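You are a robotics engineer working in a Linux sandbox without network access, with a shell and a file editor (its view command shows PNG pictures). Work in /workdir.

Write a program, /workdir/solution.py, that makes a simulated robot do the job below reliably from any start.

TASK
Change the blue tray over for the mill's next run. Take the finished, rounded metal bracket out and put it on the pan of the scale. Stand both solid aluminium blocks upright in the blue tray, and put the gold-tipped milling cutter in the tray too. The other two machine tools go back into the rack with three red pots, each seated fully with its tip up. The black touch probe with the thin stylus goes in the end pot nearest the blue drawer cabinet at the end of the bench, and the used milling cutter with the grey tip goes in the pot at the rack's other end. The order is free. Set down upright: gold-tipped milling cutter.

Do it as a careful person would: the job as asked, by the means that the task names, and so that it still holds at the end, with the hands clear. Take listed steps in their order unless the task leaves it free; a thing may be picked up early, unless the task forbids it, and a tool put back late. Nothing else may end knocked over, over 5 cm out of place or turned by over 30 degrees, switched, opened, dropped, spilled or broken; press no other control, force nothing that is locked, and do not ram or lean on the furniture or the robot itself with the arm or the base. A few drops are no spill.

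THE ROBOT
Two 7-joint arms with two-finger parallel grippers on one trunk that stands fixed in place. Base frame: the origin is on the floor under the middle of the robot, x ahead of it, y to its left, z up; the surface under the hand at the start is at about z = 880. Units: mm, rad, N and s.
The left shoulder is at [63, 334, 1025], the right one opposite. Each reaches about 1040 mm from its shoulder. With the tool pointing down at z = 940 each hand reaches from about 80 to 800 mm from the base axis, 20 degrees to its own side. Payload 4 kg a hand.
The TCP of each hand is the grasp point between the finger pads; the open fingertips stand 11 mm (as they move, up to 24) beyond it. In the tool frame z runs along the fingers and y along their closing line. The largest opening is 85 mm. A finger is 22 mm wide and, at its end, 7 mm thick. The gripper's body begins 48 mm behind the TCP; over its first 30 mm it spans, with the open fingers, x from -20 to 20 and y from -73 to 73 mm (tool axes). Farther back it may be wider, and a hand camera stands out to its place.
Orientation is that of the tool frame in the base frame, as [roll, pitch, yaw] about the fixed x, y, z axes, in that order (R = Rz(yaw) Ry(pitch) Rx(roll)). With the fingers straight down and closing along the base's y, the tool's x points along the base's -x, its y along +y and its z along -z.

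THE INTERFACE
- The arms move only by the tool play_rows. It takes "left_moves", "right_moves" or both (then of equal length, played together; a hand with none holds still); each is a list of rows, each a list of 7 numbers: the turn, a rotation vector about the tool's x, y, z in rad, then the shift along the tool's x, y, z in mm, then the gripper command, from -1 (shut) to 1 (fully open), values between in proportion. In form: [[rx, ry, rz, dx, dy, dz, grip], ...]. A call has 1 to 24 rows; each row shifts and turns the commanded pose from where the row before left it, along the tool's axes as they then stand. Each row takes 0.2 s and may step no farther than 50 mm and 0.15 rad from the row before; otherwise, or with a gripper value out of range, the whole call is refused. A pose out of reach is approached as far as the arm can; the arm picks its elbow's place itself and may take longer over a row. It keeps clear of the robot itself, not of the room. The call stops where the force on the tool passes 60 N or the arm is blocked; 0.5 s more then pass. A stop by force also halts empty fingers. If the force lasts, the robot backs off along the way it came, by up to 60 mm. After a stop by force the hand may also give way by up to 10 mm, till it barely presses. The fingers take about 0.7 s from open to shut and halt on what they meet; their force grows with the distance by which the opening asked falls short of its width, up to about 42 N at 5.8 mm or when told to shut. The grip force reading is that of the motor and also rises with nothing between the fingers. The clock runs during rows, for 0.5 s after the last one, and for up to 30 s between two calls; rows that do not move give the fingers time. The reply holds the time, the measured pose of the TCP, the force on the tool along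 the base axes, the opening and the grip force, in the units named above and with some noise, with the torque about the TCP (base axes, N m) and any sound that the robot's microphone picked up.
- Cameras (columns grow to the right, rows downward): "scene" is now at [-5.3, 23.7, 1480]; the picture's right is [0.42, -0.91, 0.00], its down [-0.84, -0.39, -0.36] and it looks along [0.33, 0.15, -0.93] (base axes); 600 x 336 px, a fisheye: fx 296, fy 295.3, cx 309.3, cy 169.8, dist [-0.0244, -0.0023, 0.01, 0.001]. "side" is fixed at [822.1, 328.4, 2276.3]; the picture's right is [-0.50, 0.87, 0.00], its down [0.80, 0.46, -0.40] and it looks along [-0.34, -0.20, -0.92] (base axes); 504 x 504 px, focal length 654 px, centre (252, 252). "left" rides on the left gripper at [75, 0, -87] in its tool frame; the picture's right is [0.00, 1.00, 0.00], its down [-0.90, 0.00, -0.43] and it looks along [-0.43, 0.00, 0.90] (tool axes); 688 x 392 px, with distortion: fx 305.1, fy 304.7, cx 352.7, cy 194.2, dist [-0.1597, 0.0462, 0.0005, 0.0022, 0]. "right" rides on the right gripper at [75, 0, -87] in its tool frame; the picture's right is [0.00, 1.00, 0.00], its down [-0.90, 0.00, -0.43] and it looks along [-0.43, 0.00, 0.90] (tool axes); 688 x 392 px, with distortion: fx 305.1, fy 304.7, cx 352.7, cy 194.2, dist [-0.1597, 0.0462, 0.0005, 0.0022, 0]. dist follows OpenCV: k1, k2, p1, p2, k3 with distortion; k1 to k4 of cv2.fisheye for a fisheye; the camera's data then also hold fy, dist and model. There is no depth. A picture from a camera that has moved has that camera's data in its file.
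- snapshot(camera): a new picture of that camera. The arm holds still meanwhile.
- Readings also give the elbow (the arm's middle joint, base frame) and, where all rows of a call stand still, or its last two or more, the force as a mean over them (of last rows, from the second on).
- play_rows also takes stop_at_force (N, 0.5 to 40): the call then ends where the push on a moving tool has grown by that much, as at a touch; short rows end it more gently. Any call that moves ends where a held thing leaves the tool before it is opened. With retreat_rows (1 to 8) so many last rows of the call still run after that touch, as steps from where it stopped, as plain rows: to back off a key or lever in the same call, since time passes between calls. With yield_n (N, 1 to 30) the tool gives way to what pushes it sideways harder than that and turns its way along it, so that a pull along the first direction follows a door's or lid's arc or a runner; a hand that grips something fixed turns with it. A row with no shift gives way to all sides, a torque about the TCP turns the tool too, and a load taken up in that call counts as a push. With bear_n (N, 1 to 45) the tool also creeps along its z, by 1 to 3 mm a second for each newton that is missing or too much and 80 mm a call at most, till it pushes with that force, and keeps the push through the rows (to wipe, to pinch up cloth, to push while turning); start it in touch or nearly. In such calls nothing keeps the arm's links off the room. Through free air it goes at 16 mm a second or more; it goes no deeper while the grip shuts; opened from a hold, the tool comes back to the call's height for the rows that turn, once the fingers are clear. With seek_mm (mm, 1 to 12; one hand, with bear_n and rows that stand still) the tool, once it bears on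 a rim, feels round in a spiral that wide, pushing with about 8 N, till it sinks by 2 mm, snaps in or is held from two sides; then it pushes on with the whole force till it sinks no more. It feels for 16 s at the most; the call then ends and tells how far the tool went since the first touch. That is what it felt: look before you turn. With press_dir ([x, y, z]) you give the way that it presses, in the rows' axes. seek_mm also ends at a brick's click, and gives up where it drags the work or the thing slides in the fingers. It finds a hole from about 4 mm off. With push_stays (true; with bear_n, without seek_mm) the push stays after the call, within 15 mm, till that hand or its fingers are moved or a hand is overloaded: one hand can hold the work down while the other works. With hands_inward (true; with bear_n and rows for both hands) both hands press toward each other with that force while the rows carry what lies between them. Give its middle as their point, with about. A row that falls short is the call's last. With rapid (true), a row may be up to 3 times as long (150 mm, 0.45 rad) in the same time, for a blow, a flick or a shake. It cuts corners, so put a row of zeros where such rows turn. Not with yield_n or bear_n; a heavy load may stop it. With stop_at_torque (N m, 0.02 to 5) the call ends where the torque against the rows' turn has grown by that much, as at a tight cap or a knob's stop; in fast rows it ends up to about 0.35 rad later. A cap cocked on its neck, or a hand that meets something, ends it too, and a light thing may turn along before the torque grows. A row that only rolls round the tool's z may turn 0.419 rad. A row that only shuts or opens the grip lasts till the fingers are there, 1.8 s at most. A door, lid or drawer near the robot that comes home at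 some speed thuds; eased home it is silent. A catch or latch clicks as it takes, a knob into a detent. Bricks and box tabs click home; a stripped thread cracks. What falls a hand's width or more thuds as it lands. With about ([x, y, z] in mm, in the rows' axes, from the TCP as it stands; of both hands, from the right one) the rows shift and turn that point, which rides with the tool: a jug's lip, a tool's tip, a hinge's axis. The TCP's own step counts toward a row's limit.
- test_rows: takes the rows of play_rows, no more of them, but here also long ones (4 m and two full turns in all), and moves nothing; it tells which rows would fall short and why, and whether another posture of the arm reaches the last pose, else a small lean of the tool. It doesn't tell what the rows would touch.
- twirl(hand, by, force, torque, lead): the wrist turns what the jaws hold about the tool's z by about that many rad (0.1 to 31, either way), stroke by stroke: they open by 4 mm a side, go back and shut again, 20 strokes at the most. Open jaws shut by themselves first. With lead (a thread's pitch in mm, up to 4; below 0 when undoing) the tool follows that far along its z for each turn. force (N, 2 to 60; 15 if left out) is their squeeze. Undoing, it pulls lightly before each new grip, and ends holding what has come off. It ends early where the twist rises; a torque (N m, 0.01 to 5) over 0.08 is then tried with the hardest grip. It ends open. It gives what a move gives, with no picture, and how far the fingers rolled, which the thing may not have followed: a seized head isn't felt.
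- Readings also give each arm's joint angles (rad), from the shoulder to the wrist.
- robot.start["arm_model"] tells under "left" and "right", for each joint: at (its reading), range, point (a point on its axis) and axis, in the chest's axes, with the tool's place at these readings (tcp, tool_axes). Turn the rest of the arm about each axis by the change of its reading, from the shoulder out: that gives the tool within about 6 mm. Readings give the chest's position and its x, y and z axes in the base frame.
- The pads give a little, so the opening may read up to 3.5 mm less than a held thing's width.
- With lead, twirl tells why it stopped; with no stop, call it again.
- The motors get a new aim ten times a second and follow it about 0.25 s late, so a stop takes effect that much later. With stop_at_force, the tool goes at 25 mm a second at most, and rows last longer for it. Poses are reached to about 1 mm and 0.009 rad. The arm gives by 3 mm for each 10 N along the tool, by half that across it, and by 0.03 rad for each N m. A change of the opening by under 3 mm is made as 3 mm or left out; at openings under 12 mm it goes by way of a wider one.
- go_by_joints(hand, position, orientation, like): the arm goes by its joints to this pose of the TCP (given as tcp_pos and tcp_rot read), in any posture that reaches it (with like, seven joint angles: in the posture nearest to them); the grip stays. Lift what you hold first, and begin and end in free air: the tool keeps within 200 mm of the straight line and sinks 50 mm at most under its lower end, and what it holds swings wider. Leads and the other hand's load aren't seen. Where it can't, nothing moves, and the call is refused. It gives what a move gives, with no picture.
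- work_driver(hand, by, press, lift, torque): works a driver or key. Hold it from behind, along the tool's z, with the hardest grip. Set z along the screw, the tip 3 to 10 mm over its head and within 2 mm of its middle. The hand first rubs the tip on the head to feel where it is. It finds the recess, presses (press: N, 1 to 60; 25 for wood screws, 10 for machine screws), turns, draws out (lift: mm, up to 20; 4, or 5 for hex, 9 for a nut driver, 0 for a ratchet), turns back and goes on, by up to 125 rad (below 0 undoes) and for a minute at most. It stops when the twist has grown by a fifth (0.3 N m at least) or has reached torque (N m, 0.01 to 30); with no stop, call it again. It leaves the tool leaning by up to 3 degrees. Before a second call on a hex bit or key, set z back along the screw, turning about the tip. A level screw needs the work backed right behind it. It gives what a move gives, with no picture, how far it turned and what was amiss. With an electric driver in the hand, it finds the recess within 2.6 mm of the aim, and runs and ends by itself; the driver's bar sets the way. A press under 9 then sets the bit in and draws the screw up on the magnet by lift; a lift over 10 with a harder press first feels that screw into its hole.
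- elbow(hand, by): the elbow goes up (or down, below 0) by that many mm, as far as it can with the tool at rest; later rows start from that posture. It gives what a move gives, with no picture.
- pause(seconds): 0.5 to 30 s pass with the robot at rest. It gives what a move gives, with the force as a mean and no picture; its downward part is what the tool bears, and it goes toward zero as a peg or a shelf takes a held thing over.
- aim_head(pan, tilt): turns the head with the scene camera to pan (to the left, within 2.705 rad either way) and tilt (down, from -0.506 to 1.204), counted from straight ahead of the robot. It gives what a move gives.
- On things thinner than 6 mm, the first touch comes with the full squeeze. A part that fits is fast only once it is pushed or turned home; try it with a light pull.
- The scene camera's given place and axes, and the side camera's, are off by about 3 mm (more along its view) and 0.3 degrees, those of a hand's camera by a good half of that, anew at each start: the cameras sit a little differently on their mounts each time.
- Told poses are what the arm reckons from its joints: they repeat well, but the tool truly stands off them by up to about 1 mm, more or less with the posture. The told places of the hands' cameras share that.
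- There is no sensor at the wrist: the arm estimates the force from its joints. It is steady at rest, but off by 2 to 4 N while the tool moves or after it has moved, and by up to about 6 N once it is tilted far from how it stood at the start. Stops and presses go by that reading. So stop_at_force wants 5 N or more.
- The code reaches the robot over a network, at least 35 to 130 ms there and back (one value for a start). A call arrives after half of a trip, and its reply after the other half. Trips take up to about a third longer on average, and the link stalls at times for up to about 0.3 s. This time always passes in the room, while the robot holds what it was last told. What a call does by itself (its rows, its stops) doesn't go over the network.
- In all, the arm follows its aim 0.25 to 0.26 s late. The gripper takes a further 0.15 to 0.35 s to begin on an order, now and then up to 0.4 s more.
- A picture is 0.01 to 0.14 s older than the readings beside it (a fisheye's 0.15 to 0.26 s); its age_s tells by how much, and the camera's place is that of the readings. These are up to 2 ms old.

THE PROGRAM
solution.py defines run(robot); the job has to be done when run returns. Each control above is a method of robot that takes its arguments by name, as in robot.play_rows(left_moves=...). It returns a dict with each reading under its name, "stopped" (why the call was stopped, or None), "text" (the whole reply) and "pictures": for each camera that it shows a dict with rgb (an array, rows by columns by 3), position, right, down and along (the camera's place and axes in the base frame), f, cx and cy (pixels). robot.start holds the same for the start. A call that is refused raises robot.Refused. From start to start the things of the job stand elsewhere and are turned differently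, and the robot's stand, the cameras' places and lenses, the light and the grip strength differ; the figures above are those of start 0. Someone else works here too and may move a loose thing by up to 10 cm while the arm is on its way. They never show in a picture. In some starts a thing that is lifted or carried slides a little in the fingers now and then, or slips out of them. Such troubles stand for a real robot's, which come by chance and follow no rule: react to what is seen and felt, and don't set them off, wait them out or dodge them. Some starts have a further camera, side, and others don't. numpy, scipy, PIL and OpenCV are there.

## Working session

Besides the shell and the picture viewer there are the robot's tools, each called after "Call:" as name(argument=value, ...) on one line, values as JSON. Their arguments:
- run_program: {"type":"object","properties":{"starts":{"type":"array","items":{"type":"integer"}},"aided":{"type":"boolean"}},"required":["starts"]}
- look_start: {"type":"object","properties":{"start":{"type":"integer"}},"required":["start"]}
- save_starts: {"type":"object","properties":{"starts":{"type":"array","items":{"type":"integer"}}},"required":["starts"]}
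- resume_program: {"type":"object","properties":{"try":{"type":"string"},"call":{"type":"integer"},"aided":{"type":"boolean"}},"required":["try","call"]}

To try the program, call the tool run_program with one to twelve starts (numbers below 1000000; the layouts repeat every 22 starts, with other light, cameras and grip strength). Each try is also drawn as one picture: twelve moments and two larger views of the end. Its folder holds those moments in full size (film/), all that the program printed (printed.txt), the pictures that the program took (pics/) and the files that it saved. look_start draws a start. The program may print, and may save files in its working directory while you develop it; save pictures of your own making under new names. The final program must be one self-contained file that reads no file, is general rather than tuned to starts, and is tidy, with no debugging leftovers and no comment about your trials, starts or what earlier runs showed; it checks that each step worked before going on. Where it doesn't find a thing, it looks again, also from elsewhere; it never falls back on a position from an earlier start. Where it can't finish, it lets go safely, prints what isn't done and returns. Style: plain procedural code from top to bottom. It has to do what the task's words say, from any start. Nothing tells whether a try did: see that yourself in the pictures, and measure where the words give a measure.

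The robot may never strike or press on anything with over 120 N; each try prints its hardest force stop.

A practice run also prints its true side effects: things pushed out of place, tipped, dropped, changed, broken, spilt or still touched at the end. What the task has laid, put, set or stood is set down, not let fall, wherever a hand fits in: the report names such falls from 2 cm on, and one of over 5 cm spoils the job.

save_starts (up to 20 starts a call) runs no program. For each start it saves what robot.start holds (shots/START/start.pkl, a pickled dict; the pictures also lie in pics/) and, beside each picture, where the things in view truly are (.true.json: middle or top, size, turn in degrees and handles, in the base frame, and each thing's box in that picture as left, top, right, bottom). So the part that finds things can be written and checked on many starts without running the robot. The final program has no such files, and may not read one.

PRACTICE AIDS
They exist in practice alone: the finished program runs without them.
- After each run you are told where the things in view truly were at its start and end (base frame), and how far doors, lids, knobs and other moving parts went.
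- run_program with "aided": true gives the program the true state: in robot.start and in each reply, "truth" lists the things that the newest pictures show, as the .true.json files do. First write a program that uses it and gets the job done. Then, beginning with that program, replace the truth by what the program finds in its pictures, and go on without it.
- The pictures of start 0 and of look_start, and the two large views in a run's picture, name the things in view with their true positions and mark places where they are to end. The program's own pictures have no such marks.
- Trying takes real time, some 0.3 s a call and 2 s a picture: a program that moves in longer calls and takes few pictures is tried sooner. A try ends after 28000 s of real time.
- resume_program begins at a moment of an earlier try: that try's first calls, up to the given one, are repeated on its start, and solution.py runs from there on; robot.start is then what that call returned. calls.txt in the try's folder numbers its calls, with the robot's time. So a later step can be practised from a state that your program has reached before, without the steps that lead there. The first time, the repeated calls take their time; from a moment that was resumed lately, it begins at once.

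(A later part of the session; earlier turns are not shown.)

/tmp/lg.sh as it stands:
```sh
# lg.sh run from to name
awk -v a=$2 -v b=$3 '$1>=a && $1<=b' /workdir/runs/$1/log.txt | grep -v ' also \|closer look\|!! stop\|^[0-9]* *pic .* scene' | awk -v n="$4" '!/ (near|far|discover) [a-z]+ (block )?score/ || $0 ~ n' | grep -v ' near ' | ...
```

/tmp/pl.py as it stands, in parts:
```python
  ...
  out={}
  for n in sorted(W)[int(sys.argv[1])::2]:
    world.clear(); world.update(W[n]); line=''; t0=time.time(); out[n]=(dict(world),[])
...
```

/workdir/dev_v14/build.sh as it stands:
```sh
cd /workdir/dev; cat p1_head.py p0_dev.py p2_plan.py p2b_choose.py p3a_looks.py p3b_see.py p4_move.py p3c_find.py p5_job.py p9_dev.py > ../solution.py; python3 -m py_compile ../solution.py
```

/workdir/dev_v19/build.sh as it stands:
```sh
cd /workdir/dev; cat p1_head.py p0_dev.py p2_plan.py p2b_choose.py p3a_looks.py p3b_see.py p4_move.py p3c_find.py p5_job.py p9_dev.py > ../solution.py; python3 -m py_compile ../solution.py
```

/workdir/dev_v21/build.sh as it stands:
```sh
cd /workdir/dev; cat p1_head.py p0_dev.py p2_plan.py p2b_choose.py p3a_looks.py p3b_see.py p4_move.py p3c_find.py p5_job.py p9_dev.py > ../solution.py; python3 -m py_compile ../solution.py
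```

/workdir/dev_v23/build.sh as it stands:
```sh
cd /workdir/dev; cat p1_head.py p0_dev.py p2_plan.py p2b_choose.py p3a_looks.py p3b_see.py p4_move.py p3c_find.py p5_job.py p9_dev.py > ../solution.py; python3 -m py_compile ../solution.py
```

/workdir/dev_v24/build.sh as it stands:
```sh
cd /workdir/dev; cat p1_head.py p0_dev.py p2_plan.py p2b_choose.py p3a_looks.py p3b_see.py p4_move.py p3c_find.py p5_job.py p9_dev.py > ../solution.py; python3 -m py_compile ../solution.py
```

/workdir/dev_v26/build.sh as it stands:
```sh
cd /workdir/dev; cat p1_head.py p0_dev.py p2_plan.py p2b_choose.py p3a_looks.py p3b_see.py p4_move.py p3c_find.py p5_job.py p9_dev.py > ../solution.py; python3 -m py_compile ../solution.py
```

```bash
cd /workdir; export OMP_NUM_THREADS=1 OPENBLAS_NUM_THREADS=1; sed -i 's/for n in sorted(W)\[int(sys.argv\[1\])::2\]:/for n in [int(a) for a in sys.argv[2:]] or sorted(W)[int(sys.argv[1])::2]:/' /tmp/pl.py; (timeout 570 python3 /tmp/pl.py 0 16 18 20 > /tmp/p0.txt 2>&1 &  X='HEADROOM.update(block=28.,bracket=22.)' timeout 570 python3 /tmp/pl.py 1 14 4 9 > /tmp/p1.txt 2>&1; wait); cat /tmp/p0.txt /tmp/p1.txt | cut -c1-170; grep -h ' == ' runs/0[12]*_start{212,300,410,608,630}/log.txt 2>/dev/null | cut -c1-130 | head -30
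```

```text
16  brl 133 m26| fil 92 m-2| usl 86 m17| sel* 136 m-4| ser 136 m7| gol 86 m3| prl 172 m-14|  129s
18  brl 133 m22| fil 92 m-1| ser 92 m6| usl 86 m20| prr 72 m19| gol 86 m3|  29s
20  brl 148 m22| fil 132 m0| ser 136 m7| usl 86 m21| prr 86 m17| gol 86 m2|  28s
14  prr 86 m-3| usr 86 m-5| brr* 122 m-21| fir 128 m5| ser 88 m0| brl* 68 m4| brl 127 m16| gor 86 m2|  231s
4  usr 86 m8| prr 86 m2| brl 127 m-9| fil* 74 m-5| fir 128 m6| sel* 88 m-6| ser 88 m5| gor 86 m3|  129s
9  brl 178 m13| ser 88 m13| usl 86 m20| prr 86 m18| fil* 132 m-5| fir 88 m13| gor 86 m3|  53s
98 == bracket right lean 0.52 [695.08 -79.94 972.   718.    41.64 880.    -3.14   0.     0.     4.71] merit -1
189 == bracket left lean 0.52 [ 710.72  154.57 1017.    703.07  268.4   985.     -2.09    0.      0.      8.02] merit 15
250 == first block right lean 0.68 [ 549.12  -90.58 1012.    678.37 -293.26  884.     -3.11    0.      0.      5.63] merit 6
312 == second block right lean 0.68 [ 611.02  -33.39  972.    661.45 -100.68  884.      0.04    0.      0.      7.95] merit -2
367 == gold right lean 0.62 [ 533.5  -200.89  972.    677.78 -198.56  884.      0.03    0.      0.      2.34] merit 3
452 == used right lean 0.95 [ 646.76 -128.56 1016.    388.19  -83.36  893.      1.57    0.      0.      5.75] merit 1
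527 == probe right lean 0.78 [ 621.   -181.68 1058.    390.05 -316.19  893.     -1.57    0.      0.      6.81] merit -8
97 == probe right lean 0.78 [ 595.8 -116.2  960.   396.2 -311.5  893.    -1.1] merit -5
252 == probe left neck [1, 1, 0] [  0.   0. 110.   0.] merit 31
298 == probe left neck [1, 3, 0] [  0.   0. 110.   0.] merit 26
577 == probe left neck [1, 1, 0] [  0.   0. 110.   0.] merit 31
629 == probe left neck [1, 1, 0] [  0.   0. 110.   0.] merit 22
679 == probe right shank [1, 0, 0] [-45.  -22.7   0.    0.4] merit 8
873 == probe left neck [0, 1, 0] [  0.   0. 110.   0.] merit 37
1250 == probe left neck [0, 1, 0] [  0.   0. 110.   0.] merit 27
1386 == probe left neck [0, 1, 1] [  0.   0. 110.   0.] merit 39
1451 == used right lean 0.95 [722.1 -76.2 960.  510.7 -76.7 880.    1.6] merit -13
1557 == used right lean 0.62 [ 464.  -104.9  960.   391.   -81.7  893.     1.6] merit 21
1621 == used left lean 0.62 [ 466.3 -109.7  960.   390.7  -81.7  893.     1.6] merit 20
1686 == used left lean 0.78 [ 466.5 -109.6  960.   390.3  -79.1  893.     1. ] merit 15
1752 == used right lean 0.78 [ 466.7 -108.9  960.   390.6  -79.1  893.     0.5] merit 15
1817 == first block left lean 0.0 [424.8 127.9 954.  419.6 133.  880.    3.1] merit -20
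1896 == first block right lean 0.52 [ 542.   -82.8 1027.2  663.9 -298.4  884.     3.2] merit -8
2116 == bracket right lean 0.52 [ 575.4  -13.3 1002.   404.6  101.4  880.    -2.4] merit -2
2240 == bracket left lean 0.78 [ 617.6   94.5 1007.   715.2  279.5  985.    -2.1] merit 12
2310 == second block right lean 0.68 [ 622.5  -29.7  968.   673.9 -104.3  884.     0. ] merit -3
2359 == gold left lean 0.62 [ 515.2 -221.7  976.3  635.5 -206.3  884.     0. ] merit 5
2431 == gold right lean 0.62 [ 513.7 -223.9  976.3  637.2 -203.9  884.     0. ] merit 4
2543 == used left lean 0.62 [ 468.7 -116.5  964.3  389.9  -82.   893.     1.6] merit 4
2608 == probe left lean 0.62 [ 504.2  -33.7  946.   390.3 -319.5  893.    -0.5] merit 8
```

```bash
cd /workdir; sh dev/build.sh
```

```text
(no output)
```

Call:
run_program(starts=[615,617,621,624,625,626,627,628,629,630,631,632])

```text
start 615: the program ran to its end; ended at 672 s after 250 calls; force stops 0; side effects: none; picture: runs/027_start615/film.png
truly, at the start (base frame, mm): milled bracket middle [601.0, -250.0, 932.0], turned 90.0 degrees; parts scale pan top [611.0, 280.0, 985.0], turned 90.0 degrees; aluminium block middle [436.0, -170.0, 930.0], turned 87.0 degrees; parts tray top [601.0, -250.0, 884.0], turned 92.0 degrees; aluminium block middle [541.0, 24.0, 930.0], turned -48.0 degrees; used milling cutter middle [813.0, -213.0, 951.0], turned -29.0 degrees; right tool rack pot top [290.0, -130.0, 892.0], turned 90.0 degrees; touch probe middle [794.0, -44.0, 958.0], turned 61.0 degrees; left tool rack pot top [290.0, -370.0, 892.0], turned 90.0 degrees; gold-tipped milling cutter middle [290.0, -250.0, 964.0], turned 90.0 degrees; parts scale middle [631.0, 280.0, 1090.0], turned 90.0 degrees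; parts tray middle [601.0, -250.0, 910.0], turned 92.0 degrees
truly, at the end (base frame, mm): milled bracket middle [615.0, 219.0, 1033.0], turned -121.0 degrees; parts scale pan top [611.0, 280.0, 985.0], turned 90.0 degrees; aluminium block middle [601.0, -347.0, 934.0], turned -178.0 degrees; parts tray top [601.0, -250.0, 884.0], turned 92.0 degrees; aluminium block middle [595.0, -151.0, 934.0], turned -179.0 degrees; used milling cutter middle [290.0, -128.0, 964.0], turned -89.0 degrees; right tool rack pot top [290.0, -130.0, 892.0], turned 90.0 degrees; touch probe middle [289.0, -369.0, 971.0], turned 91.0 degrees; left tool rack pot top [290.0, -370.0, 892.0], turned 90.0 degrees; gold-tipped milling cutter middle [554.0, -252.0, 955.0], turned 92.0 degrees; oil brush middle [330.0, -600.0, 979.0], turned 90.0 degrees; brush pot middle [330.0, -600.0, 935.0], turned 90.0 degrees; measuring jug middle [350.0, -800.0, 952.0], turned 110.0 degrees
truly, parts that move: height gauge slider slides from 0 (shut) to 160 (open) mm: 2.3 at the start, 2.3 to 2.3 on the way, 2.3 at the end; parts scale tare button slides from 0 (shut) to 2 (open) mm: -0 at the start, -0 to -0 on the way, -0 at the end
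The tray is changed over.
sim 672 s, real 1147 s, 48 pictures brr usr prr fir fir sel ser gol

start 617: the program ran to its end; ended at 488 s after 196 calls; force stops 0; side effects: none; picture: runs/027_start617/film.png
truly, at the start (base frame, mm): milled bracket middle [470.0, -83.0, 932.0], turned 90.0 degrees; parts scale pan top [480.0, 447.0, 985.0], turned 90.0 degrees; aluminium block middle [214.0, 128.0, 930.0], turned -85.0 degrees; parts tray top [470.0, -83.0, 884.0], turned 92.0 degrees; aluminium block middle [456.0, 148.0, 930.0], turned 0.0 degrees; used milling cutter middle [704.0, -9.0, 951.0], turned 100.0 degrees; right tool rack pot top [240.0, -30.0, 892.0], turned 90.0 degrees; touch probe middle [634.0, 192.0, 958.0], turned 151.0 degrees; left tool rack pot top [240.0, -270.0, 892.0], turned 90.0 degrees; gold-tipped milling cutter middle [240.0, -150.0, 964.0], turned 90.0 degrees; parts scale middle [500.0, 447.0, 1090.0], turned 90.0 degrees; parts tray middle [470.0, -83.0, 910.0], turned 92.0 degrees; oil brush middle [280.0, -500.0, 979.0], turned 90.0 degrees; parts scale tare button middle [643.0, 507.0, 944.0], slid to -0.0 (shut 0.0, open 2.0); brush pot middle [280.0, -500.0, 935.0], turned 90.0 degrees
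truly, at the end (base frame, mm): milled bracket middle [473.0, 451.0, 1033.0], turned 90.0 degrees; parts scale pan top [480.0, 447.0, 985.0], turned 90.0 degrees; aluminium block middle [471.0, -178.0, 934.0], turned 3.0 degrees; parts tray top [470.0, -83.0, 884.0], turned 92.0 degrees; aluminium block middle [466.0, 14.0, 934.0], turned 1.0 degrees; used milling cutter middle [240.0, -30.0, 964.0], turned -140.0 degrees; right tool rack pot top [240.0, -30.0, 892.0], turned 90.0 degrees; touch probe middle [240.0, -270.0, 971.0], turned 0.0 degrees; left tool rack pot top [240.0, -270.0, 892.0], turned 90.0 degrees; gold-tipped milling cutter middle [511.0, -81.0, 955.0], turned 152.0 degrees; oil brush middle [280.0, -500.0, 979.0], turned 90.0 degrees; measuring jug middle [300.0, -700.0, 952.0], turned 110.0 degrees; brush pot middle [280.0, -500.0, 935.0], turned 90.0 degrees; lid middle [310.0, -910.0, 1063.0], turned 90.0 degrees
truly, parts that move: parts scale tare button slides from 0 (shut) to 2 (open) mm: -0 at the start, -0 to -0 on the way, -0 at the end; height gauge slider slides from 0 (shut) to 160 (open) mm: 2.3 at the start, 2.3 to 2.3 on the way, 2.3 at the end
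The tray is changed over.
sim 488 s, real 827 s, 38 pictures brl fil ser usr prl gol

start 621: the program ran to its end; ended at 529 s after 214 calls; force stops 0; side effects: none; picture: runs/027_start621/film.png
truly, at the start (base frame, mm): milled bracket middle [572.0, -100.0, 932.0], turned 90.0 degrees; parts scale pan top [582.0, 430.0, 985.0], turned 90.0 degrees; aluminium block middle [239.0, 239.0, 930.0], turned 119.0 degrees; parts tray top [572.0, -100.0, 884.0], turned 92.0 degrees; aluminium block middle [372.0, 53.0, 930.0], turned -76.0 degrees; used milling cutter middle [737.0, 4.0, 951.0], turned -99.0 degrees; right tool rack pot top [240.0, 20.0, 892.0], turned 90.0 degrees; touch probe middle [637.0, 146.0, 958.0], turned -170.0 degrees; left tool rack pot top [240.0, -220.0, 892.0], turned 90.0 degrees; gold-tipped milling cutter middle [240.0, -100.0, 964.0], turned 90.0 degrees; oil brush middle [280.0, -450.0, 979.0], turned 90.0 degrees; brush pot middle [280.0, -450.0, 935.0], turned 90.0 degrees; oil dish middle [450.0, -430.0, 898.0], turned 90.0 degrees; measuring jug middle [300.0, -650.0, 952.0], turned 110.0 degrees; parts tray middle [572.0, -100.0, 910.0], turned 92.0 degrees
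truly, at the end (base frame, mm): milled bracket middle [578.0, 432.0, 1033.0], turned -90.0 degrees; parts scale pan top [582.0, 430.0, 985.0], turned 90.0 degrees; aluminium block middle [573.0, -2.0, 934.0], turned 2.0 degrees; aluminium block middle [572.0, -197.0, 934.0], turned 2.0 degrees; used milling cutter middle [241.0, 19.0, 964.0], turned -130.0 degrees; right tool rack pot top [240.0, 20.0, 892.0], turned 90.0 degrees; touch probe middle [239.0, -220.0, 971.0], turned -110.0 degrees; left tool rack pot top [240.0, -220.0, 892.0], turned 90.0 degrees; gold-tipped milling cutter middle [529.0, -102.0, 955.0], turned -149.0 degrees; measuring jug middle [300.0, -650.0, 952.0], turned 110.0 degrees; oil brush middle [280.0, -450.0, 979.0], turned 90.0 degrees; lid middle [310.0, -860.0, 1063.0], turned 90.0 degrees; brush pot middle [280.0, -450.0, 935.0], turned 90.0 degrees; coolant concentrate bottle middle [310.0, -860.0, 974.0], turned 90.0 degrees
truly, parts that move: parts scale tare button slides from 0 (shut) to 2 (open) mm: -0 at the start, -0 to -0 on the way, -0 at the end
192    !! stop move stopped in row 7 (right hand): the held thing left the tool; the commanded pose is now the measured one
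192    !! lost first block [372.84  53.2  947.5   -1.33   0.     0.  ]
The tray is changed over.
sim 529 s, real 883 s, 42 pictures brl fir fir sel usl prr gol

start 624: the program ran to its end; ended at 1105 s after 424 calls; force stops 0; side effects: none; picture: runs/027_start624/film.png
truly, at the start (base frame, mm): milled bracket middle [470.0, -141.0, 932.0], turned 90.0 degrees; parts scale pan top [480.0, 389.0, 985.0], turned 90.0 degrees; aluminium block middle [245.0, 97.0, 930.0], turned -131.0 degrees; parts tray top [470.0, -141.0, 884.0], turned 92.0 degrees; aluminium block middle [365.0, 145.0, 930.0], turned 90.0 degrees; used milling cutter middle [718.0, -130.0, 951.0], turned -179.0 degrees; right tool rack pot top [240.0, -80.0, 892.0], turned 90.0 degrees; touch probe middle [534.0, 86.0, 958.0], turned 178.0 degrees; left tool rack pot top [240.0, -320.0, 892.0], turned 90.0 degrees; gold-tipped milling cutter middle [240.0, -200.0, 964.0], turned 90.0 degrees; parts scale middle [500.0, 389.0, 1090.0], turned 90.0 degrees; parts tray middle [470.0, -141.0, 910.0], turned 92.0 degrees; oil brush middle [280.0, -550.0, 979.0], turned 90.0 degrees
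truly, at the end (base frame, mm): milled bracket middle [479.0, 394.0, 1033.0], turned 90.0 degrees; parts scale pan top [480.0, 389.0, 985.0], turned 90.0 degrees; aluminium block middle [479.0, -243.0, 934.0], turned -178.0 degrees; parts tray top [470.0, -141.0, 884.0], turned 92.0 degrees; aluminium block middle [462.0, -50.0, 934.0], turned -177.0 degrees; used milling cutter middle [241.0, -81.0, 964.0], turned -28.0 degrees; right tool rack pot top [240.0, -80.0, 892.0], turned 90.0 degrees; touch probe middle [242.0, -319.0, 971.0], turned 179.0 degrees; left tool rack pot top [240.0, -320.0, 892.0], turned 90.0 degrees; gold-tipped milling cutter middle [507.0, -142.0, 955.0], turned 123.0 degrees; oil brush middle [280.0, -550.0, 979.0], turned 90.0 degrees; brush pot middle [280.0, -550.0, 935.0], turned 90.0 degrees; measuring jug middle [300.0, -750.0, 952.0], turned 110.0 degrees; lid middle [310.0, -960.0, 1063.0], turned 90.0 degrees
truly, parts that move: height gauge slider slides from 0 (shut) to 160 (open) mm: 2.3 at the start, 2.3 to 2.3 on the way, 2.3 at the end; parts scale tare button slides from 0 (shut) to 2 (open) mm: -0 at the start, -0 to -0 on the way, -0 at the end
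357    !! stop seek stopped in row 3 (right hand): it sank and bears again, or is held from two sides; the commanded pose is now the measured one
491    !! missing ['rack']
524    !! missing ['rack']
564    !! missing ['rack']
594    !! missing ['rack']
628    !! missing ['rack']
662    !! missing ['rack']
The tray is changed over.
sim 1105 s, real 1568 s, 78 pictures brl ser fil usr prr prr gor gor gor gol usl prr prr

start 625: the program ran to its end; ended at 551 s after 220 calls; force stops 0; side effects: none; picture: runs/027_start625/film.png
truly, at the start (base frame, mm): milled bracket middle [513.0, -200.0, 932.0], turned 90.0 degrees; parts scale pan top [523.0, 330.0, 985.0], turned 90.0 degrees; aluminium block middle [244.0, 156.0, 930.0], turned 43.0 degrees; parts tray top [513.0, -200.0, 884.0], turned 92.0 degrees; aluminium block middle [440.0, 94.0, 930.0], turned 168.0 degrees; used milling cutter middle [670.0, -74.0, 951.0], turned 3.0 degrees; right tool rack pot top [240.0, -80.0, 892.0], turned 90.0 degrees; touch probe middle [599.0, 100.0, 958.0], turned -119.0 degrees; left tool rack pot top [240.0, -320.0, 892.0], turned 90.0 degrees; gold-tipped milling cutter middle [240.0, -200.0, 964.0], turned 90.0 degrees; parts tray middle [513.0, -200.0, 910.0], turned 92.0 degrees; parts scale middle [543.0, 330.0, 1090.0], turned 90.0 degrees; oil brush middle [280.0, -550.0, 979.0], turned 90.0 degrees; oil dish middle [450.0, -530.0, 898.0], turned 90.0 degrees; brush pot middle [280.0, -550.0, 935.0], turned 90.0 degrees
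truly, at the end (base frame, mm): milled bracket middle [523.0, 330.0, 1033.0], turned -90.0 degrees; parts scale pan top [523.0, 330.0, 985.0], turned 90.0 degrees; aluminium block middle [513.0, -298.0, 934.0], turned 2.0 degrees; parts tray top [513.0, -200.0, 884.0], turned 92.0 degrees; aluminium block middle [510.0, -104.0, 934.0], turned -178.0 degrees; used milling cutter middle [242.0, -81.0, 964.0], turned -28.0 degrees; right tool rack pot top [240.0, -80.0, 892.0], turned 90.0 degrees; touch probe middle [239.0, -321.0, 971.0], turned -89.0 degrees; left tool rack pot top [240.0, -320.0, 892.0], turned 90.0 degrees; gold-tipped milling cutter middle [553.0, -199.0, 955.0], turned 32.0 degrees; oil brush middle [280.0, -550.0, 979.0], turned 90.0 degrees; brush pot middle [280.0, -550.0, 935.0], turned 90.0 degrees; measuring jug middle [300.0, -750.0, 952.0], turned 110.0 degrees; lid middle [310.0, -960.0, 1063.0], turned 90.0 degrees
truly, parts that move: height gauge slider slides from 0 (shut) to 160 (open) mm: 2.3 at the start, 2.3 to 2.3 on the way, 2.3 at the end; parts scale tare button slides from 0 (shut) to 2 (open) mm: -0 at the start, -0 to -0 on the way, -0 at the end
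The tray is changed over.
sim 551 s, real 966 s, 42 pictures brl fir usl prr sel ser gor

start 626: the program ran to its end; ended at 513 s after 204 calls; force stops 0; side effects: none; picture: runs/027_start626/film.png
truly, at the start (base frame, mm): milled bracket middle [544.0, -150.0, 932.0], turned 90.0 degrees; parts scale pan top [554.0, 380.0, 985.0], turned 90.0 degrees; aluminium block middle [329.0, 115.0, 930.0], turned 90.0 degrees; parts tray top [545.0, -150.0, 884.0], turned 92.0 degrees; aluminium block middle [563.0, 116.0, 930.0], turned -83.0 degrees; used milling cutter middle [855.0, -1.0, 951.0], turned -45.0 degrees; right tool rack pot top [390.0, -30.0, 892.0], turned 90.0 degrees; touch probe middle [691.0, 139.0, 958.0], turned -21.0 degrees; left tool rack pot top [390.0, -270.0, 892.0], turned 90.0 degrees; gold-tipped milling cutter middle [390.0, -150.0, 964.0], turned 90.0 degrees; parts tray middle [545.0, -150.0, 910.0], turned 92.0 degrees; parts scale middle [574.0, 380.0, 1090.0], turned 90.0 degrees; oil brush middle [430.0, -500.0, 979.0], turned 90.0 degrees
truly, at the end (base frame, mm): milled bracket middle [555.0, 376.0, 1033.0], turned -89.0 degrees; parts scale pan top [554.0, 380.0, 985.0], turned 90.0 degrees; aluminium block middle [545.0, -249.0, 934.0], turned 2.0 degrees; parts tray top [545.0, -150.0, 884.0], turned 92.0 degrees; aluminium block middle [543.0, -53.0, 934.0], turned 2.0 degrees; used milling cutter middle [389.0, -29.0, 964.0], turned -104.0 degrees; right tool rack pot top [390.0, -30.0, 892.0], turned 90.0 degrees; touch probe middle [389.0, -270.0, 971.0], turned -81.0 degrees; left tool rack pot top [390.0, -270.0, 892.0], turned 90.0 degrees; gold-tipped milling cutter middle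 [505.0, -150.0, 955.0], turned 32.0 degrees; oil brush middle [430.0, -500.0, 979.0], turned 90.0 degrees
truly, parts that move: height gauge slider slides from 0 (shut) to 160 (open) mm: 2.3 at the start, 2.3 to 2.3 on the way, 2.3 at the end; parts scale tare button slides from 0 (shut) to 2 (open) mm: -0 at the start, -0 to -0 on the way, -0 at the end
The tray is changed over.
sim 513 s, real 924 s, 38 pictures brl ser fil usr prl gor

start 627: the program ran to its end; ended at 580 s after 228 calls; force stops 0; side effects: none; picture: runs/027_start627/film.png
truly, at the start (base frame, mm): milled bracket middle [470.0, -118.0, 932.0], turned 90.0 degrees; parts scale pan top [480.0, 412.0, 985.0], turned 90.0 degrees; aluminium block middle [234.0, 305.0, 930.0], turned 99.0 degrees; parts tray top [470.0, -118.0, 884.0], turned 92.0 degrees; aluminium block middle [449.0, 167.0, 930.0], turned 81.0 degrees; used milling cutter middle [740.0, -66.0, 951.0], turned 77.0 degrees; right tool rack pot top [240.0, -30.0, 892.0], turned 90.0 degrees; touch probe middle [682.0, 155.0, 958.0], turned 69.0 degrees; left tool rack pot top [240.0, -270.0, 892.0], turned 90.0 degrees; gold-tipped milling cutter middle [240.0, -150.0, 964.0], turned 90.0 degrees; parts tray middle [470.0, -118.0, 910.0], turned 92.0 degrees; parts scale middle [500.0, 412.0, 1090.0], turned 90.0 degrees; oil brush middle [280.0, -500.0, 979.0], turned 90.0 degrees; brush pot middle [280.0, -500.0, 935.0], turned 90.0 degrees; oil dish middle [450.0, -480.0, 898.0], turned 90.0 degrees
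truly, at the end (base frame, mm): milled bracket middle [480.0, 413.0, 1033.0], turned 90.0 degrees; parts scale pan top [480.0, 412.0, 985.0], turned 90.0 degrees; aluminium block middle [476.0, -221.0, 934.0], turned 2.0 degrees; parts tray top [470.0, -118.0, 884.0], turned 92.0 degrees; aluminium block middle [467.0, -20.0, 934.0], turned 2.0 degrees; used milling cutter middle [241.0, -30.0, 964.0], turned -164.0 degrees; right tool rack pot top [240.0, -30.0, 892.0], turned 90.0 degrees; touch probe middle [241.0, -270.0, 971.0], turned -51.0 degrees; left tool rack pot top [240.0, -270.0, 892.0], turned 90.0 degrees; gold-tipped milling cutter middle [517.0, -116.0, 955.0], turned 65.0 degrees; oil brush middle [280.0, -500.0, 979.0], turned 90.0 degrees; measuring jug middle [300.0, -700.0, 952.0], turned 110.0 degrees; brush pot middle [280.0, -500.0, 935.0], turned 90.0 degrees; lid middle [310.0, -910.0, 1063.0], turned 90.0 degrees
truly, parts that move: height gauge slider slides from 0 (shut) to 160 (open) mm: 2.3 at the start, 2.3 to 2.3 on the way, 2.3 at the end; parts scale tare button slides from 0 (shut) to 2 (open) mm: -0 at the start, -0 to -0 on the way, -0 at the end
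159    !! stop move stopped in row 8 (left hand): the held thing left the tool; the commanded pose is now the measured one
159    !! lost bracket [ 470.69 -119.69  971.8    -1.57    0.      0.  ]
The tray is changed over.
sim 580 s, real 1001 s, 43 pictures brl brl fir sel usr prl gor

start 628: the program ran to its end; ended at 483 s after 193 calls; force stops 0; side effects: none; picture: runs/027_start628/film.png
truly, at the start (base frame, mm): milled bracket middle [507.0, -100.0, 932.0], turned 90.0 degrees; parts scale pan top [517.0, 430.0, 985.0], turned 90.0 degrees; aluminium block middle [329.0, -21.0, 930.0], turned -88.0 degrees; parts tray top [507.0, -100.0, 884.0], turned 92.0 degrees; aluminium block middle [317.0, 166.0, 930.0], turned 133.0 degrees; used milling cutter middle [727.0, -6.0, 951.0], turned -27.0 degrees; right tool rack pot top [240.0, 20.0, 892.0], turned 90.0 degrees; touch probe middle [660.0, 124.0, 958.0], turned 46.0 degrees; left tool rack pot top [240.0, -220.0, 892.0], turned 90.0 degrees; gold-tipped milling cutter middle [240.0, -100.0, 964.0], turned 90.0 degrees; parts tray middle [507.0, -100.0, 910.0], turned 92.0 degrees; parts scale middle [537.0, 430.0, 1090.0], turned 90.0 degrees; oil brush middle [280.0, -450.0, 979.0], turned 90.0 degrees; brush pot middle [280.0, -450.0, 935.0], turned 90.0 degrees; oil dish middle [450.0, -430.0, 898.0], turned 90.0 degrees
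truly, at the end (base frame, mm): milled bracket middle [524.0, 425.0, 1033.0], turned 119.0 degrees; parts scale pan top [517.0, 430.0, 985.0], turned 90.0 degrees; aluminium block middle [502.0, -3.0, 934.0], turned 2.0 degrees; parts tray top [507.0, -100.0, 884.0], turned 92.0 degrees; aluminium block middle [508.0, -198.0, 934.0], turned 2.0 degrees; used milling cutter middle [241.0, 20.0, 964.0], turned -28.0 degrees; right tool rack pot top [240.0, 20.0, 892.0], turned 90.0 degrees; touch probe middle [241.0, -220.0, 971.0], turned 166.0 degrees; left tool rack pot top [240.0, -220.0, 892.0], turned 90.0 degrees; gold-tipped milling cutter middle [550.0, -95.0, 955.0], turned 33.0 degrees; measuring jug middle [300.0, -650.0, 952.0], turned 110.0 degrees; oil brush middle [280.0, -450.0, 979.0], turned 90.0 degrees; lid middle [310.0, -860.0, 1063.0], turned 90.0 degrees; brush pot middle [280.0, -450.0, 935.0], turned 90.0 degrees; coolant concentrate bottle middle [310.0, -860.0, 974.0], turned 90.0 degrees
truly, parts that move: height gauge slider slides from 0 (shut) to 160 (open) mm: 2.3 at the start, 2.3 to 2.3 on the way, 2.3 at the end; parts scale tare button slides from 0 (shut) to 2 (open) mm: -0 at the start, -0 to -0 on the way, -0 at the end
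The tray is changed over.
sim 482 s, real 825 s, 38 pictures brl fir sel usl prr gor

start 629: the program ran to its end; ended at 501 s after 198 calls; force stops 0; side effects: none; picture: runs/027_start629/film.png
truly, at the start (base frame, mm): milled bracket middle [574.0, -250.0, 932.0], turned 90.0 degrees; parts scale pan top [584.0, 280.0, 985.0], turned 90.0 degrees; aluminium block middle [336.0, 109.0, 930.0], turned -56.0 degrees; parts tray top [574.0, -250.0, 884.0], turned 92.0 degrees; aluminium block middle [544.0, -7.0, 930.0], turned -145.0 degrees; used milling cutter middle [764.0, -119.0, 951.0], turned -105.0 degrees; right tool rack pot top [290.0, -130.0, 892.0], turned 90.0 degrees; touch probe middle [744.0, 53.0, 958.0], turned 124.0 degrees; left tool rack pot top [290.0, -370.0, 892.0], turned 90.0 degrees; gold-tipped milling cutter middle [290.0, -250.0, 964.0], turned 90.0 degrees; parts tray middle [574.0, -250.0, 910.0], turned 92.0 degrees; parts scale middle [604.0, 280.0, 1090.0], turned 90.0 degrees; oil brush middle [330.0, -600.0, 979.0], turned 90.0 degrees; brush pot middle [330.0, -600.0, 935.0], turned 90.0 degrees
truly, at the end (base frame, mm): milled bracket middle [613.0, 221.0, 1033.0], turned -120.0 degrees; parts scale pan top [584.0, 280.0, 985.0], turned 90.0 degrees; aluminium block middle [577.0, -345.0, 934.0], turned 2.0 degrees; parts tray top [574.0, -250.0, 884.0], turned 92.0 degrees; aluminium block middle [572.0, -154.0, 934.0], turned -177.0 degrees; used milling cutter middle [290.0, -128.0, 964.0], turned -166.0 degrees; right tool rack pot top [290.0, -130.0, 892.0], turned 90.0 degrees; touch probe middle [289.0, -371.0, 971.0], turned 123.0 degrees; left tool rack pot top [290.0,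 -370.0, 892.0], turned 90.0 degrees; gold-tipped milling cutter middle [573.0, -252.0, 955.0], turned 92.0 degrees; oil brush middle [330.0, -600.0, 979.0], turned 90.0 degrees; brush pot middle [330.0, -600.0, 935.0], turned 90.0 degrees; measuring jug middle [350.0, -800.0, 952.0], turned 110.0 degrees
truly, parts that move: height gauge slider slides from 0 (shut) to 160 (open) mm: 2.3 at the start, 2.3 to 2.3 on the way, 2.3 at the end; parts scale tare button slides from 0 (shut) to 2 (open) mm: -0 at the start, -0 to -0 on the way, -0 at the end
The tray is changed over.
sim 500 s, real 882 s, 38 pictures brr fir ser usr prr gor

start 630: the program ran to its end; ended at 710 s after 247 calls; force stops 0; side effects: none; picture: runs/027_start630/film.png
truly, at the start (base frame, mm): milled bracket middle [675.0, -200.0, 932.0], turned 90.0 degrees; parts scale pan top [685.0, 330.0, 985.0], turned 90.0 degrees; aluminium block middle [421.0, 115.0, 930.0], turned 91.0 degrees; parts tray top [675.0, -200.0, 884.0], turned 92.0 degrees; aluminium block middle [563.0, 37.0, 930.0], turned 85.0 degrees; used milling cutter middle [906.0, -171.0, 951.0], turned -116.0 degrees; right tool rack pot top [390.0, -80.0, 892.0], turned 90.0 degrees; touch probe middle [853.0, -45.0, 958.0], turned -139.0 degrees; left tool rack pot top [390.0, -320.0, 892.0], turned 90.0 degrees; gold-tipped milling cutter middle [390.0, -200.0, 964.0], turned 90.0 degrees; oil brush middle [430.0, -550.0, 979.0], turned 90.0 degrees
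truly, at the end (base frame, mm): milled bracket middle [709.0, 271.0, 1033.0], turned 59.0 degrees; parts scale pan top [685.0, 330.0, 985.0], turned 90.0 degrees; aluminium block middle [681.0, -297.0, 934.0], turned 2.0 degrees; parts tray top [675.0, -200.0, 884.0], turned 92.0 degrees; aluminium block middle [660.0, -102.0, 934.0], turned 2.0 degrees; used milling cutter middle [390.0, -80.0, 964.0], turned -146.0 degrees; right tool rack pot top [390.0, -80.0, 892.0], turned 90.0 degrees; touch probe middle [391.0, -319.0, 971.0], turned 130.0 degrees; left tool rack pot top [390.0, -320.0, 892.0], turned 90.0 degrees; gold-tipped milling cutter middle [678.0, -200.0, 955.0], turned 92.0 degrees; oil brush middle [430.0, -550.0, 979.0], turned 90.0 degrees; brush pot middle [430.0, -550.0, 935.0], turned 90.0 degrees
truly, parts that move: parts scale tare button slides from 0 (shut) to 2 (open) mm: -0 at the start, -0 to -0 on the way, -0 at the end; height gauge slider slides from 0 (shut) to 160 (open) mm: 2.3 at the start, 2.3 to 2.3 on the way, 2.3 at the end
The tray is changed over.
sim 710 s, real 1415 s, 46 pictures prr usr brr fir ser brl brl gor

start 631: the program ran to its end; ended at 456 s after 190 calls; force stops 0; side effects: none; picture: runs/027_start631/film.png
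truly, at the start (base frame, mm): milled bracket middle [470.0, -150.0, 932.0], turned 90.0 degrees; parts scale pan top [480.0, 380.0, 985.0], turned 90.0 degrees; aluminium block middle [255.0, 115.0, 930.0], turned 90.0 degrees; parts tray top [470.0, -150.0, 884.0], turned 92.0 degrees; aluminium block middle [425.0, 115.0, 930.0], turned 90.0 degrees; used milling cutter middle [650.0, -100.0, 951.0], turned 90.0 degrees; right tool rack pot top [240.0, -30.0, 892.0], turned 90.0 degrees; touch probe middle [605.0, 115.0, 958.0], turned 90.0 degrees; left tool rack pot top [240.0, -270.0, 892.0], turned 90.0 degrees; gold-tipped milling cutter middle [240.0, -150.0, 964.0], turned 90.0 degrees; parts scale middle [500.0, 380.0, 1090.0], turned 90.0 degrees; parts tray middle [470.0, -150.0, 910.0], turned 92.0 degrees; parts scale tare button middle [643.0, 440.0, 944.0], slid to -0.0 (shut 0.0, open 2.0); oil brush middle [280.0, -500.0, 979.0], turned 90.0 degrees; brush pot middle [280.0, -500.0, 935.0], turned 90.0 degrees; oil dish middle [450.0, -480.0, 898.0], turned 90.0 degrees
truly, at the end (base frame, mm): milled bracket middle [477.0, 367.0, 1033.0], turned 90.0 degrees; parts scale pan top [480.0, 380.0, 985.0], turned 90.0 degrees; aluminium block middle [471.0, -52.0, 934.0], turned 2.0 degrees; aluminium block middle [478.0, -243.0, 934.0], turned 2.0 degrees; used milling cutter middle [240.0, -28.0, 964.0], turned 180.0 degrees; right tool rack pot top [240.0, -30.0, 892.0], turned 90.0 degrees; touch probe middle [241.0, -270.0, 971.0], turned 150.0 degrees; left tool rack pot top [240.0, -270.0, 892.0], turned 90.0 degrees; gold-tipped milling cutter middle [465.0, -145.0, 955.0], turned 93.0 degrees; oil brush middle [280.0, -500.0, 979.0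], turned 90.0 degrees; measuring jug middle [300.0, -700.0, 952.0], turned 110.0 degrees; brush pot middle [280.0, -500.0, 935.0], turned 90.0 degrees; lid middle [310.0, -910.0, 1063.0], turned 90.0 degrees
truly, parts that move: parts scale tare button slides from 0 (shut) to 2 (open) mm: -0 at the start, -0 to -0 on the way, -0 at the end; height gauge slider slides from 0 (shut) to 160 (open) mm: 0.5 at the start, 0.5 to 0.5 on the way, 0.5 at the end
The tray is changed over.
sim 456 s, real 797 s, 38 pictures brl fir ser usr prr gor

start 632: the program ran to its end; ended at 612 s after 226 calls; force stops 0; side effects: none; picture: runs/027_start632/film.png
truly, at the start (base frame, mm): milled bracket middle [527.0, -50.0, 932.0], turned 90.0 degrees; parts scale pan top [537.0, 480.0, 985.0], turned 90.0 degrees; aluminium block middle [291.0, 416.0, 930.0], turned 124.0 degrees; parts tray top [527.0, -50.0, 884.0], turned 92.0 degrees; aluminium block middle [499.0, 242.0, 930.0], turned 27.0 degrees; used milling cutter middle [755.0, 21.0, 951.0], turned 103.0 degrees; right tool rack pot top [240.0, 70.0, 892.0], turned 90.0 degrees; touch probe middle [671.0, 275.0, 958.0], turned 179.0 degrees; left tool rack pot top [240.0, -170.0, 892.0], turned 90.0 degrees; gold-tipped milling cutter middle [240.0, -50.0, 964.0], turned 90.0 degrees; parts tray middle [527.0, -50.0, 910.0], turned 92.0 degrees; parts scale middle [557.0, 480.0, 1090.0], turned 90.0 degrees; oil brush middle [280.0, -400.0, 979.0], turned 90.0 degrees; brush pot middle [280.0, -400.0, 935.0], turned 90.0 degrees; oil dish middle [450.0, -380.0, 898.0], turned 90.0 degrees
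truly, at the end (base frame, mm): milled bracket middle [536.0, 477.0, 1033.0], turned 90.0 degrees; parts scale pan top [537.0, 480.0, 985.0], turned 90.0 degrees; aluminium block middle [522.0, 45.0, 934.0], turned -177.0 degrees; aluminium block middle [535.0, -146.0, 934.0], turned 2.0 degrees; used milling cutter middle [239.0, 69.0, 964.0], turned -17.0 degrees; right tool rack pot top [240.0, 70.0, 892.0], turned 90.0 degrees; touch probe middle [241.0, -171.0, 971.0], turned 29.0 degrees; left tool rack pot top [240.0, -170.0, 892.0], turned 90.0 degrees; gold-tipped milling cutter middle [488.0, -50.0, 955.0], turned 32.0 degrees; lid middle [310.0, -810.0, 1063.0], turned 90.0 degrees; measuring jug middle [300.0, -600.0, 952.0], turned 110.0 degrees; oil brush middle [280.0, -400.0, 979.0], turned 90.0 degrees; coolant concentrate bottle middle [310.0, -810.0, 974.0], turned 90.0 degrees; brush pot middle [280.0, -400.0, 935.0], turned 90.0 degrees
truly, parts that move: height gauge slider slides from 0 (shut) to 160 (open) mm: 2.3 at the start, 2.3 to 2.3 on the way, 2.3 at the end; parts scale tare button slides from 0 (shut) to 2 (open) mm: -0 at the start, -0 to -0 on the way, -0 at the end
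The tray is changed over.
sim 612 s, real 1136 s, 42 pictures brl fil usl sel ser gor prl
```

```bash
cd /workdir; sh /tmp/lg.sh 027_start624 260 720 'rack|probe|gold|used' | grep -v 'discover\|missing' | cut -c1-135 | head -120
```

```text
260 move [364.7 142.9 1049.9] F [-1.5, 0.9, -23.9] w 69.9 28.5 
264 move [462.8 -48.9 1052.2] F [-1.0, -0.3, -25.4] w 69.9 28.5 
269 move [462.7 -49.8 981.5] F [-0.7, 0.5, -25.7] w 69.9 29.2 
270 move [463.3 -49.3 982.2] F [-1.2, 0.7, -24.2] w 69.9 28.1 
273 move [463.2 -49.8 962.1] F [-1.2, 0.8, -18.3] w 69.9 28.1 STOP12 the force on the tool 
275 open [463.1 -50.6 959.4] F [-0.6, 0.3, -0.9] w 85.1 0.0 
278 pic 19 left look_closely first block
291 == used right lean 0.62 [506.9 175.3 959. 241.4 -69.8 893. 2.6] merit 18
306 pic 21 right look_closely rack
306 far rack score 0.44 share 0.77 [239.52 -196.93 880. 1.57 0. 0. ]
316 pic 22 right look_closely used
316 far used score 0.60 share 1.00 [714.82 -130.78 880. 0. 0. -0. ]
323 down [715.7 -131. 964.3] F [-0.6, -0.4, 0.9] w 85.1 0.1 
323 pic 23 right look_closely used
326 shut [715.5 -131. 965.5] F [0.6, 0.1, 2.3] w 43.3 28.7 
328 move [715.2 -131.8 1043.2] F [0.4, 0.4, -8.8] w 43.3 28.6 
329 move [715.7 -130.5 1044.3] F [0.6, -0.9, -8.9] w 43.3 28.9 
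336 move [240.8 -76.4 1043.3] F [-0.2, 2.6, -7.5] w 43.3 28.1 
336 pic 24 right look_at_load used
336 load used score 0.57 share 0.93 [237.32 -77.64 950.83 3.14 0. 0. ]
336 tip used score 0.38 share 1.00 [237.27 -77.32 950.83 3.14 0. -0.01]
338 move [242.5 -75.5 1038.8] F [-1.5, 2.3, -8.3] w 43.3 28.1 
338 move [243.5 -75.3 1038.7] F [-1.4, 1.8, -8.2] w 43.3 28.3 
342 move [243.1 -76. 1009.6] F [-1.1, 0.6, -4.9] w 43.3 28.4 STOP14 the force on the tool 
343 move [242.9 -75.6 1009.8] F [-1.2, 0.6, -5.7] w 43.3 28.6 STOP3 the force on the tool 
345 move [242.1 -76.3 1049.7] F [-0.7, 1.8, -9.3] w 43.3 28.5 
345 pic 25 right look_at_load used
345 load used score 0.58 share 0.93 [239.19 -78.01 957.48 3.14 0.01 0. ]
345 tip used score 0.39 share 1.00 [239.77 -77.37 957.48 3.14 0.01 -0.01]
346 move [242.5 -75.1 1038.1] F [-0.6, 1.7, -7.7] w 43.3 28.7 
347 move [242.8 -75. 1038.1] F [-1.5, 1.4, -7.7] w 43.3 28.3 
350 move [242.8 -75.5 1009.9] F [-1.4, 0.7, -5.2] w 43.3 28.8 STOP14 the force on the tool 
352 move [243.3 -75.6 1009.9] F [-1.2, 0.6, -5.1] w 43.3 29.1 STOP3 the force on the tool 
357 seek [242.4 -78. 978.9] F [-0.9, -0.8, -5.8] w 43.3 28.6 STOP3 it sank and bears agai
358 move [242. -78.3 978.9] F [0.4, -0.1, -6.1] w 43.3 28.6 STOP3 the force on the tool 
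360 open [242. -78.3 978.9] F [0.3, 0.3, 0.2] w 64.8 0.0 
364 pic 26 right look_closely used
364 far used score 0.74 share 0.98 [239.95 -80.19 893. 3.14 0. -0. ]
375 == probe right lean 0.62 [332.2 -70.8 966. 239.9 -316.9 893. 0. ] merit 20
388 pic 28 right look_closely rack
388 far rack score 0.48 share 0.61 [237.84 -200.96 880. 1.57 0. 0. ]
399 pic 29 right look_closely probe
399 far probe score 0.67 share 1.00 [533.39 83.59 880. 0. 0. -0. ]
407 down [533.3 83.3 965.7] F [0.4, 0.0, 0.5] w 85.1 0.0 
407 pic 30 right look_closely probe
409 shut [534.9 83.8 966.5] F [2.9, 2.1, 0.8] w 43.3 28.8 
412 move [533.9 83.6 1051.6] F [-0.6, -0.6, -9.3] w 43.3 28.9 
412 move [534.8 83.7 1053. ] F [-1.5, 0.5, -8.0] w 43.3 28.2 
417 move [241. -322.9 1052.9] F [-0.6, -1.0, -7.8] w 43.3 28.4 
417 pic 31 right look_at_load probe
417 load probe score 0.48 share 0.94 [238.13 -321.82 960.46 2.1 0. 0. ]
417 tip probe score 0.89 share 1.00 [238.29 -322.24 960.46 2.1 0. 0. ]
419 move [240.7 -321.7 1038.3] F [0.1, 0.7, -6.1] w 43.3 28.7 
420 move [240.8 -321.7 1038.5] F [0.0, 0.7, -6.2] w 43.3 28.7 
426 move [240.3 -321.7 979.7] F [-1.8, -0.1, -7.6] w 43.3 28.7 STOP10 the force on the tool 
428 open [240.2 -321.7 979.7] F [-1.6, 0.0, 0.8] w 63.6 0.1 
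432 pic 32 right look_closely probe
432 far probe score 0.65 share 0.99 [238.57 -322.52 893. 2.1 0. -0. ]
444 far rack score 0.44 share 0.54 [240.98 -188.8 880. 1.58 0. 0. ]
444 == probe right lean 0.62 [239.8 -314.7 952. 238. -321. 893. 2.1] merit 20
458 pic 34 right look_closely rack
458 far rack score 0.29 share 0.48 [238.18 -200.62 880. 1.58 0. 0. ]
472 far rack score 0.45 share 0.50 [240.82 -189.12 880. 1.57 0. 0. ]
481 pic 36 right look_closely rack
481 far rack score 0.24 share 0.53 [236.61 -204.66 880. 1.58 0. 0. ]
694 == gold right lean 0.0 [354.4 -168. 966. 467.1 -146.2 884. 0. ] merit 3
707 pic 43 right look_closely gold
707 far gold score 0.73 share 1.00 [241.88 -207.66 880. 0. 0. -0. ]
713 down [242.2 -207.1 986.7] F [0.6, -0.4, 2.4] w 85.1 0.0 STOP21 the force on the tool 
716 pic 44 right look_closely gold
716 far gold score 0.69 share 1.00 [241.56 -207.4 880. 0. 0. -0. ]
```

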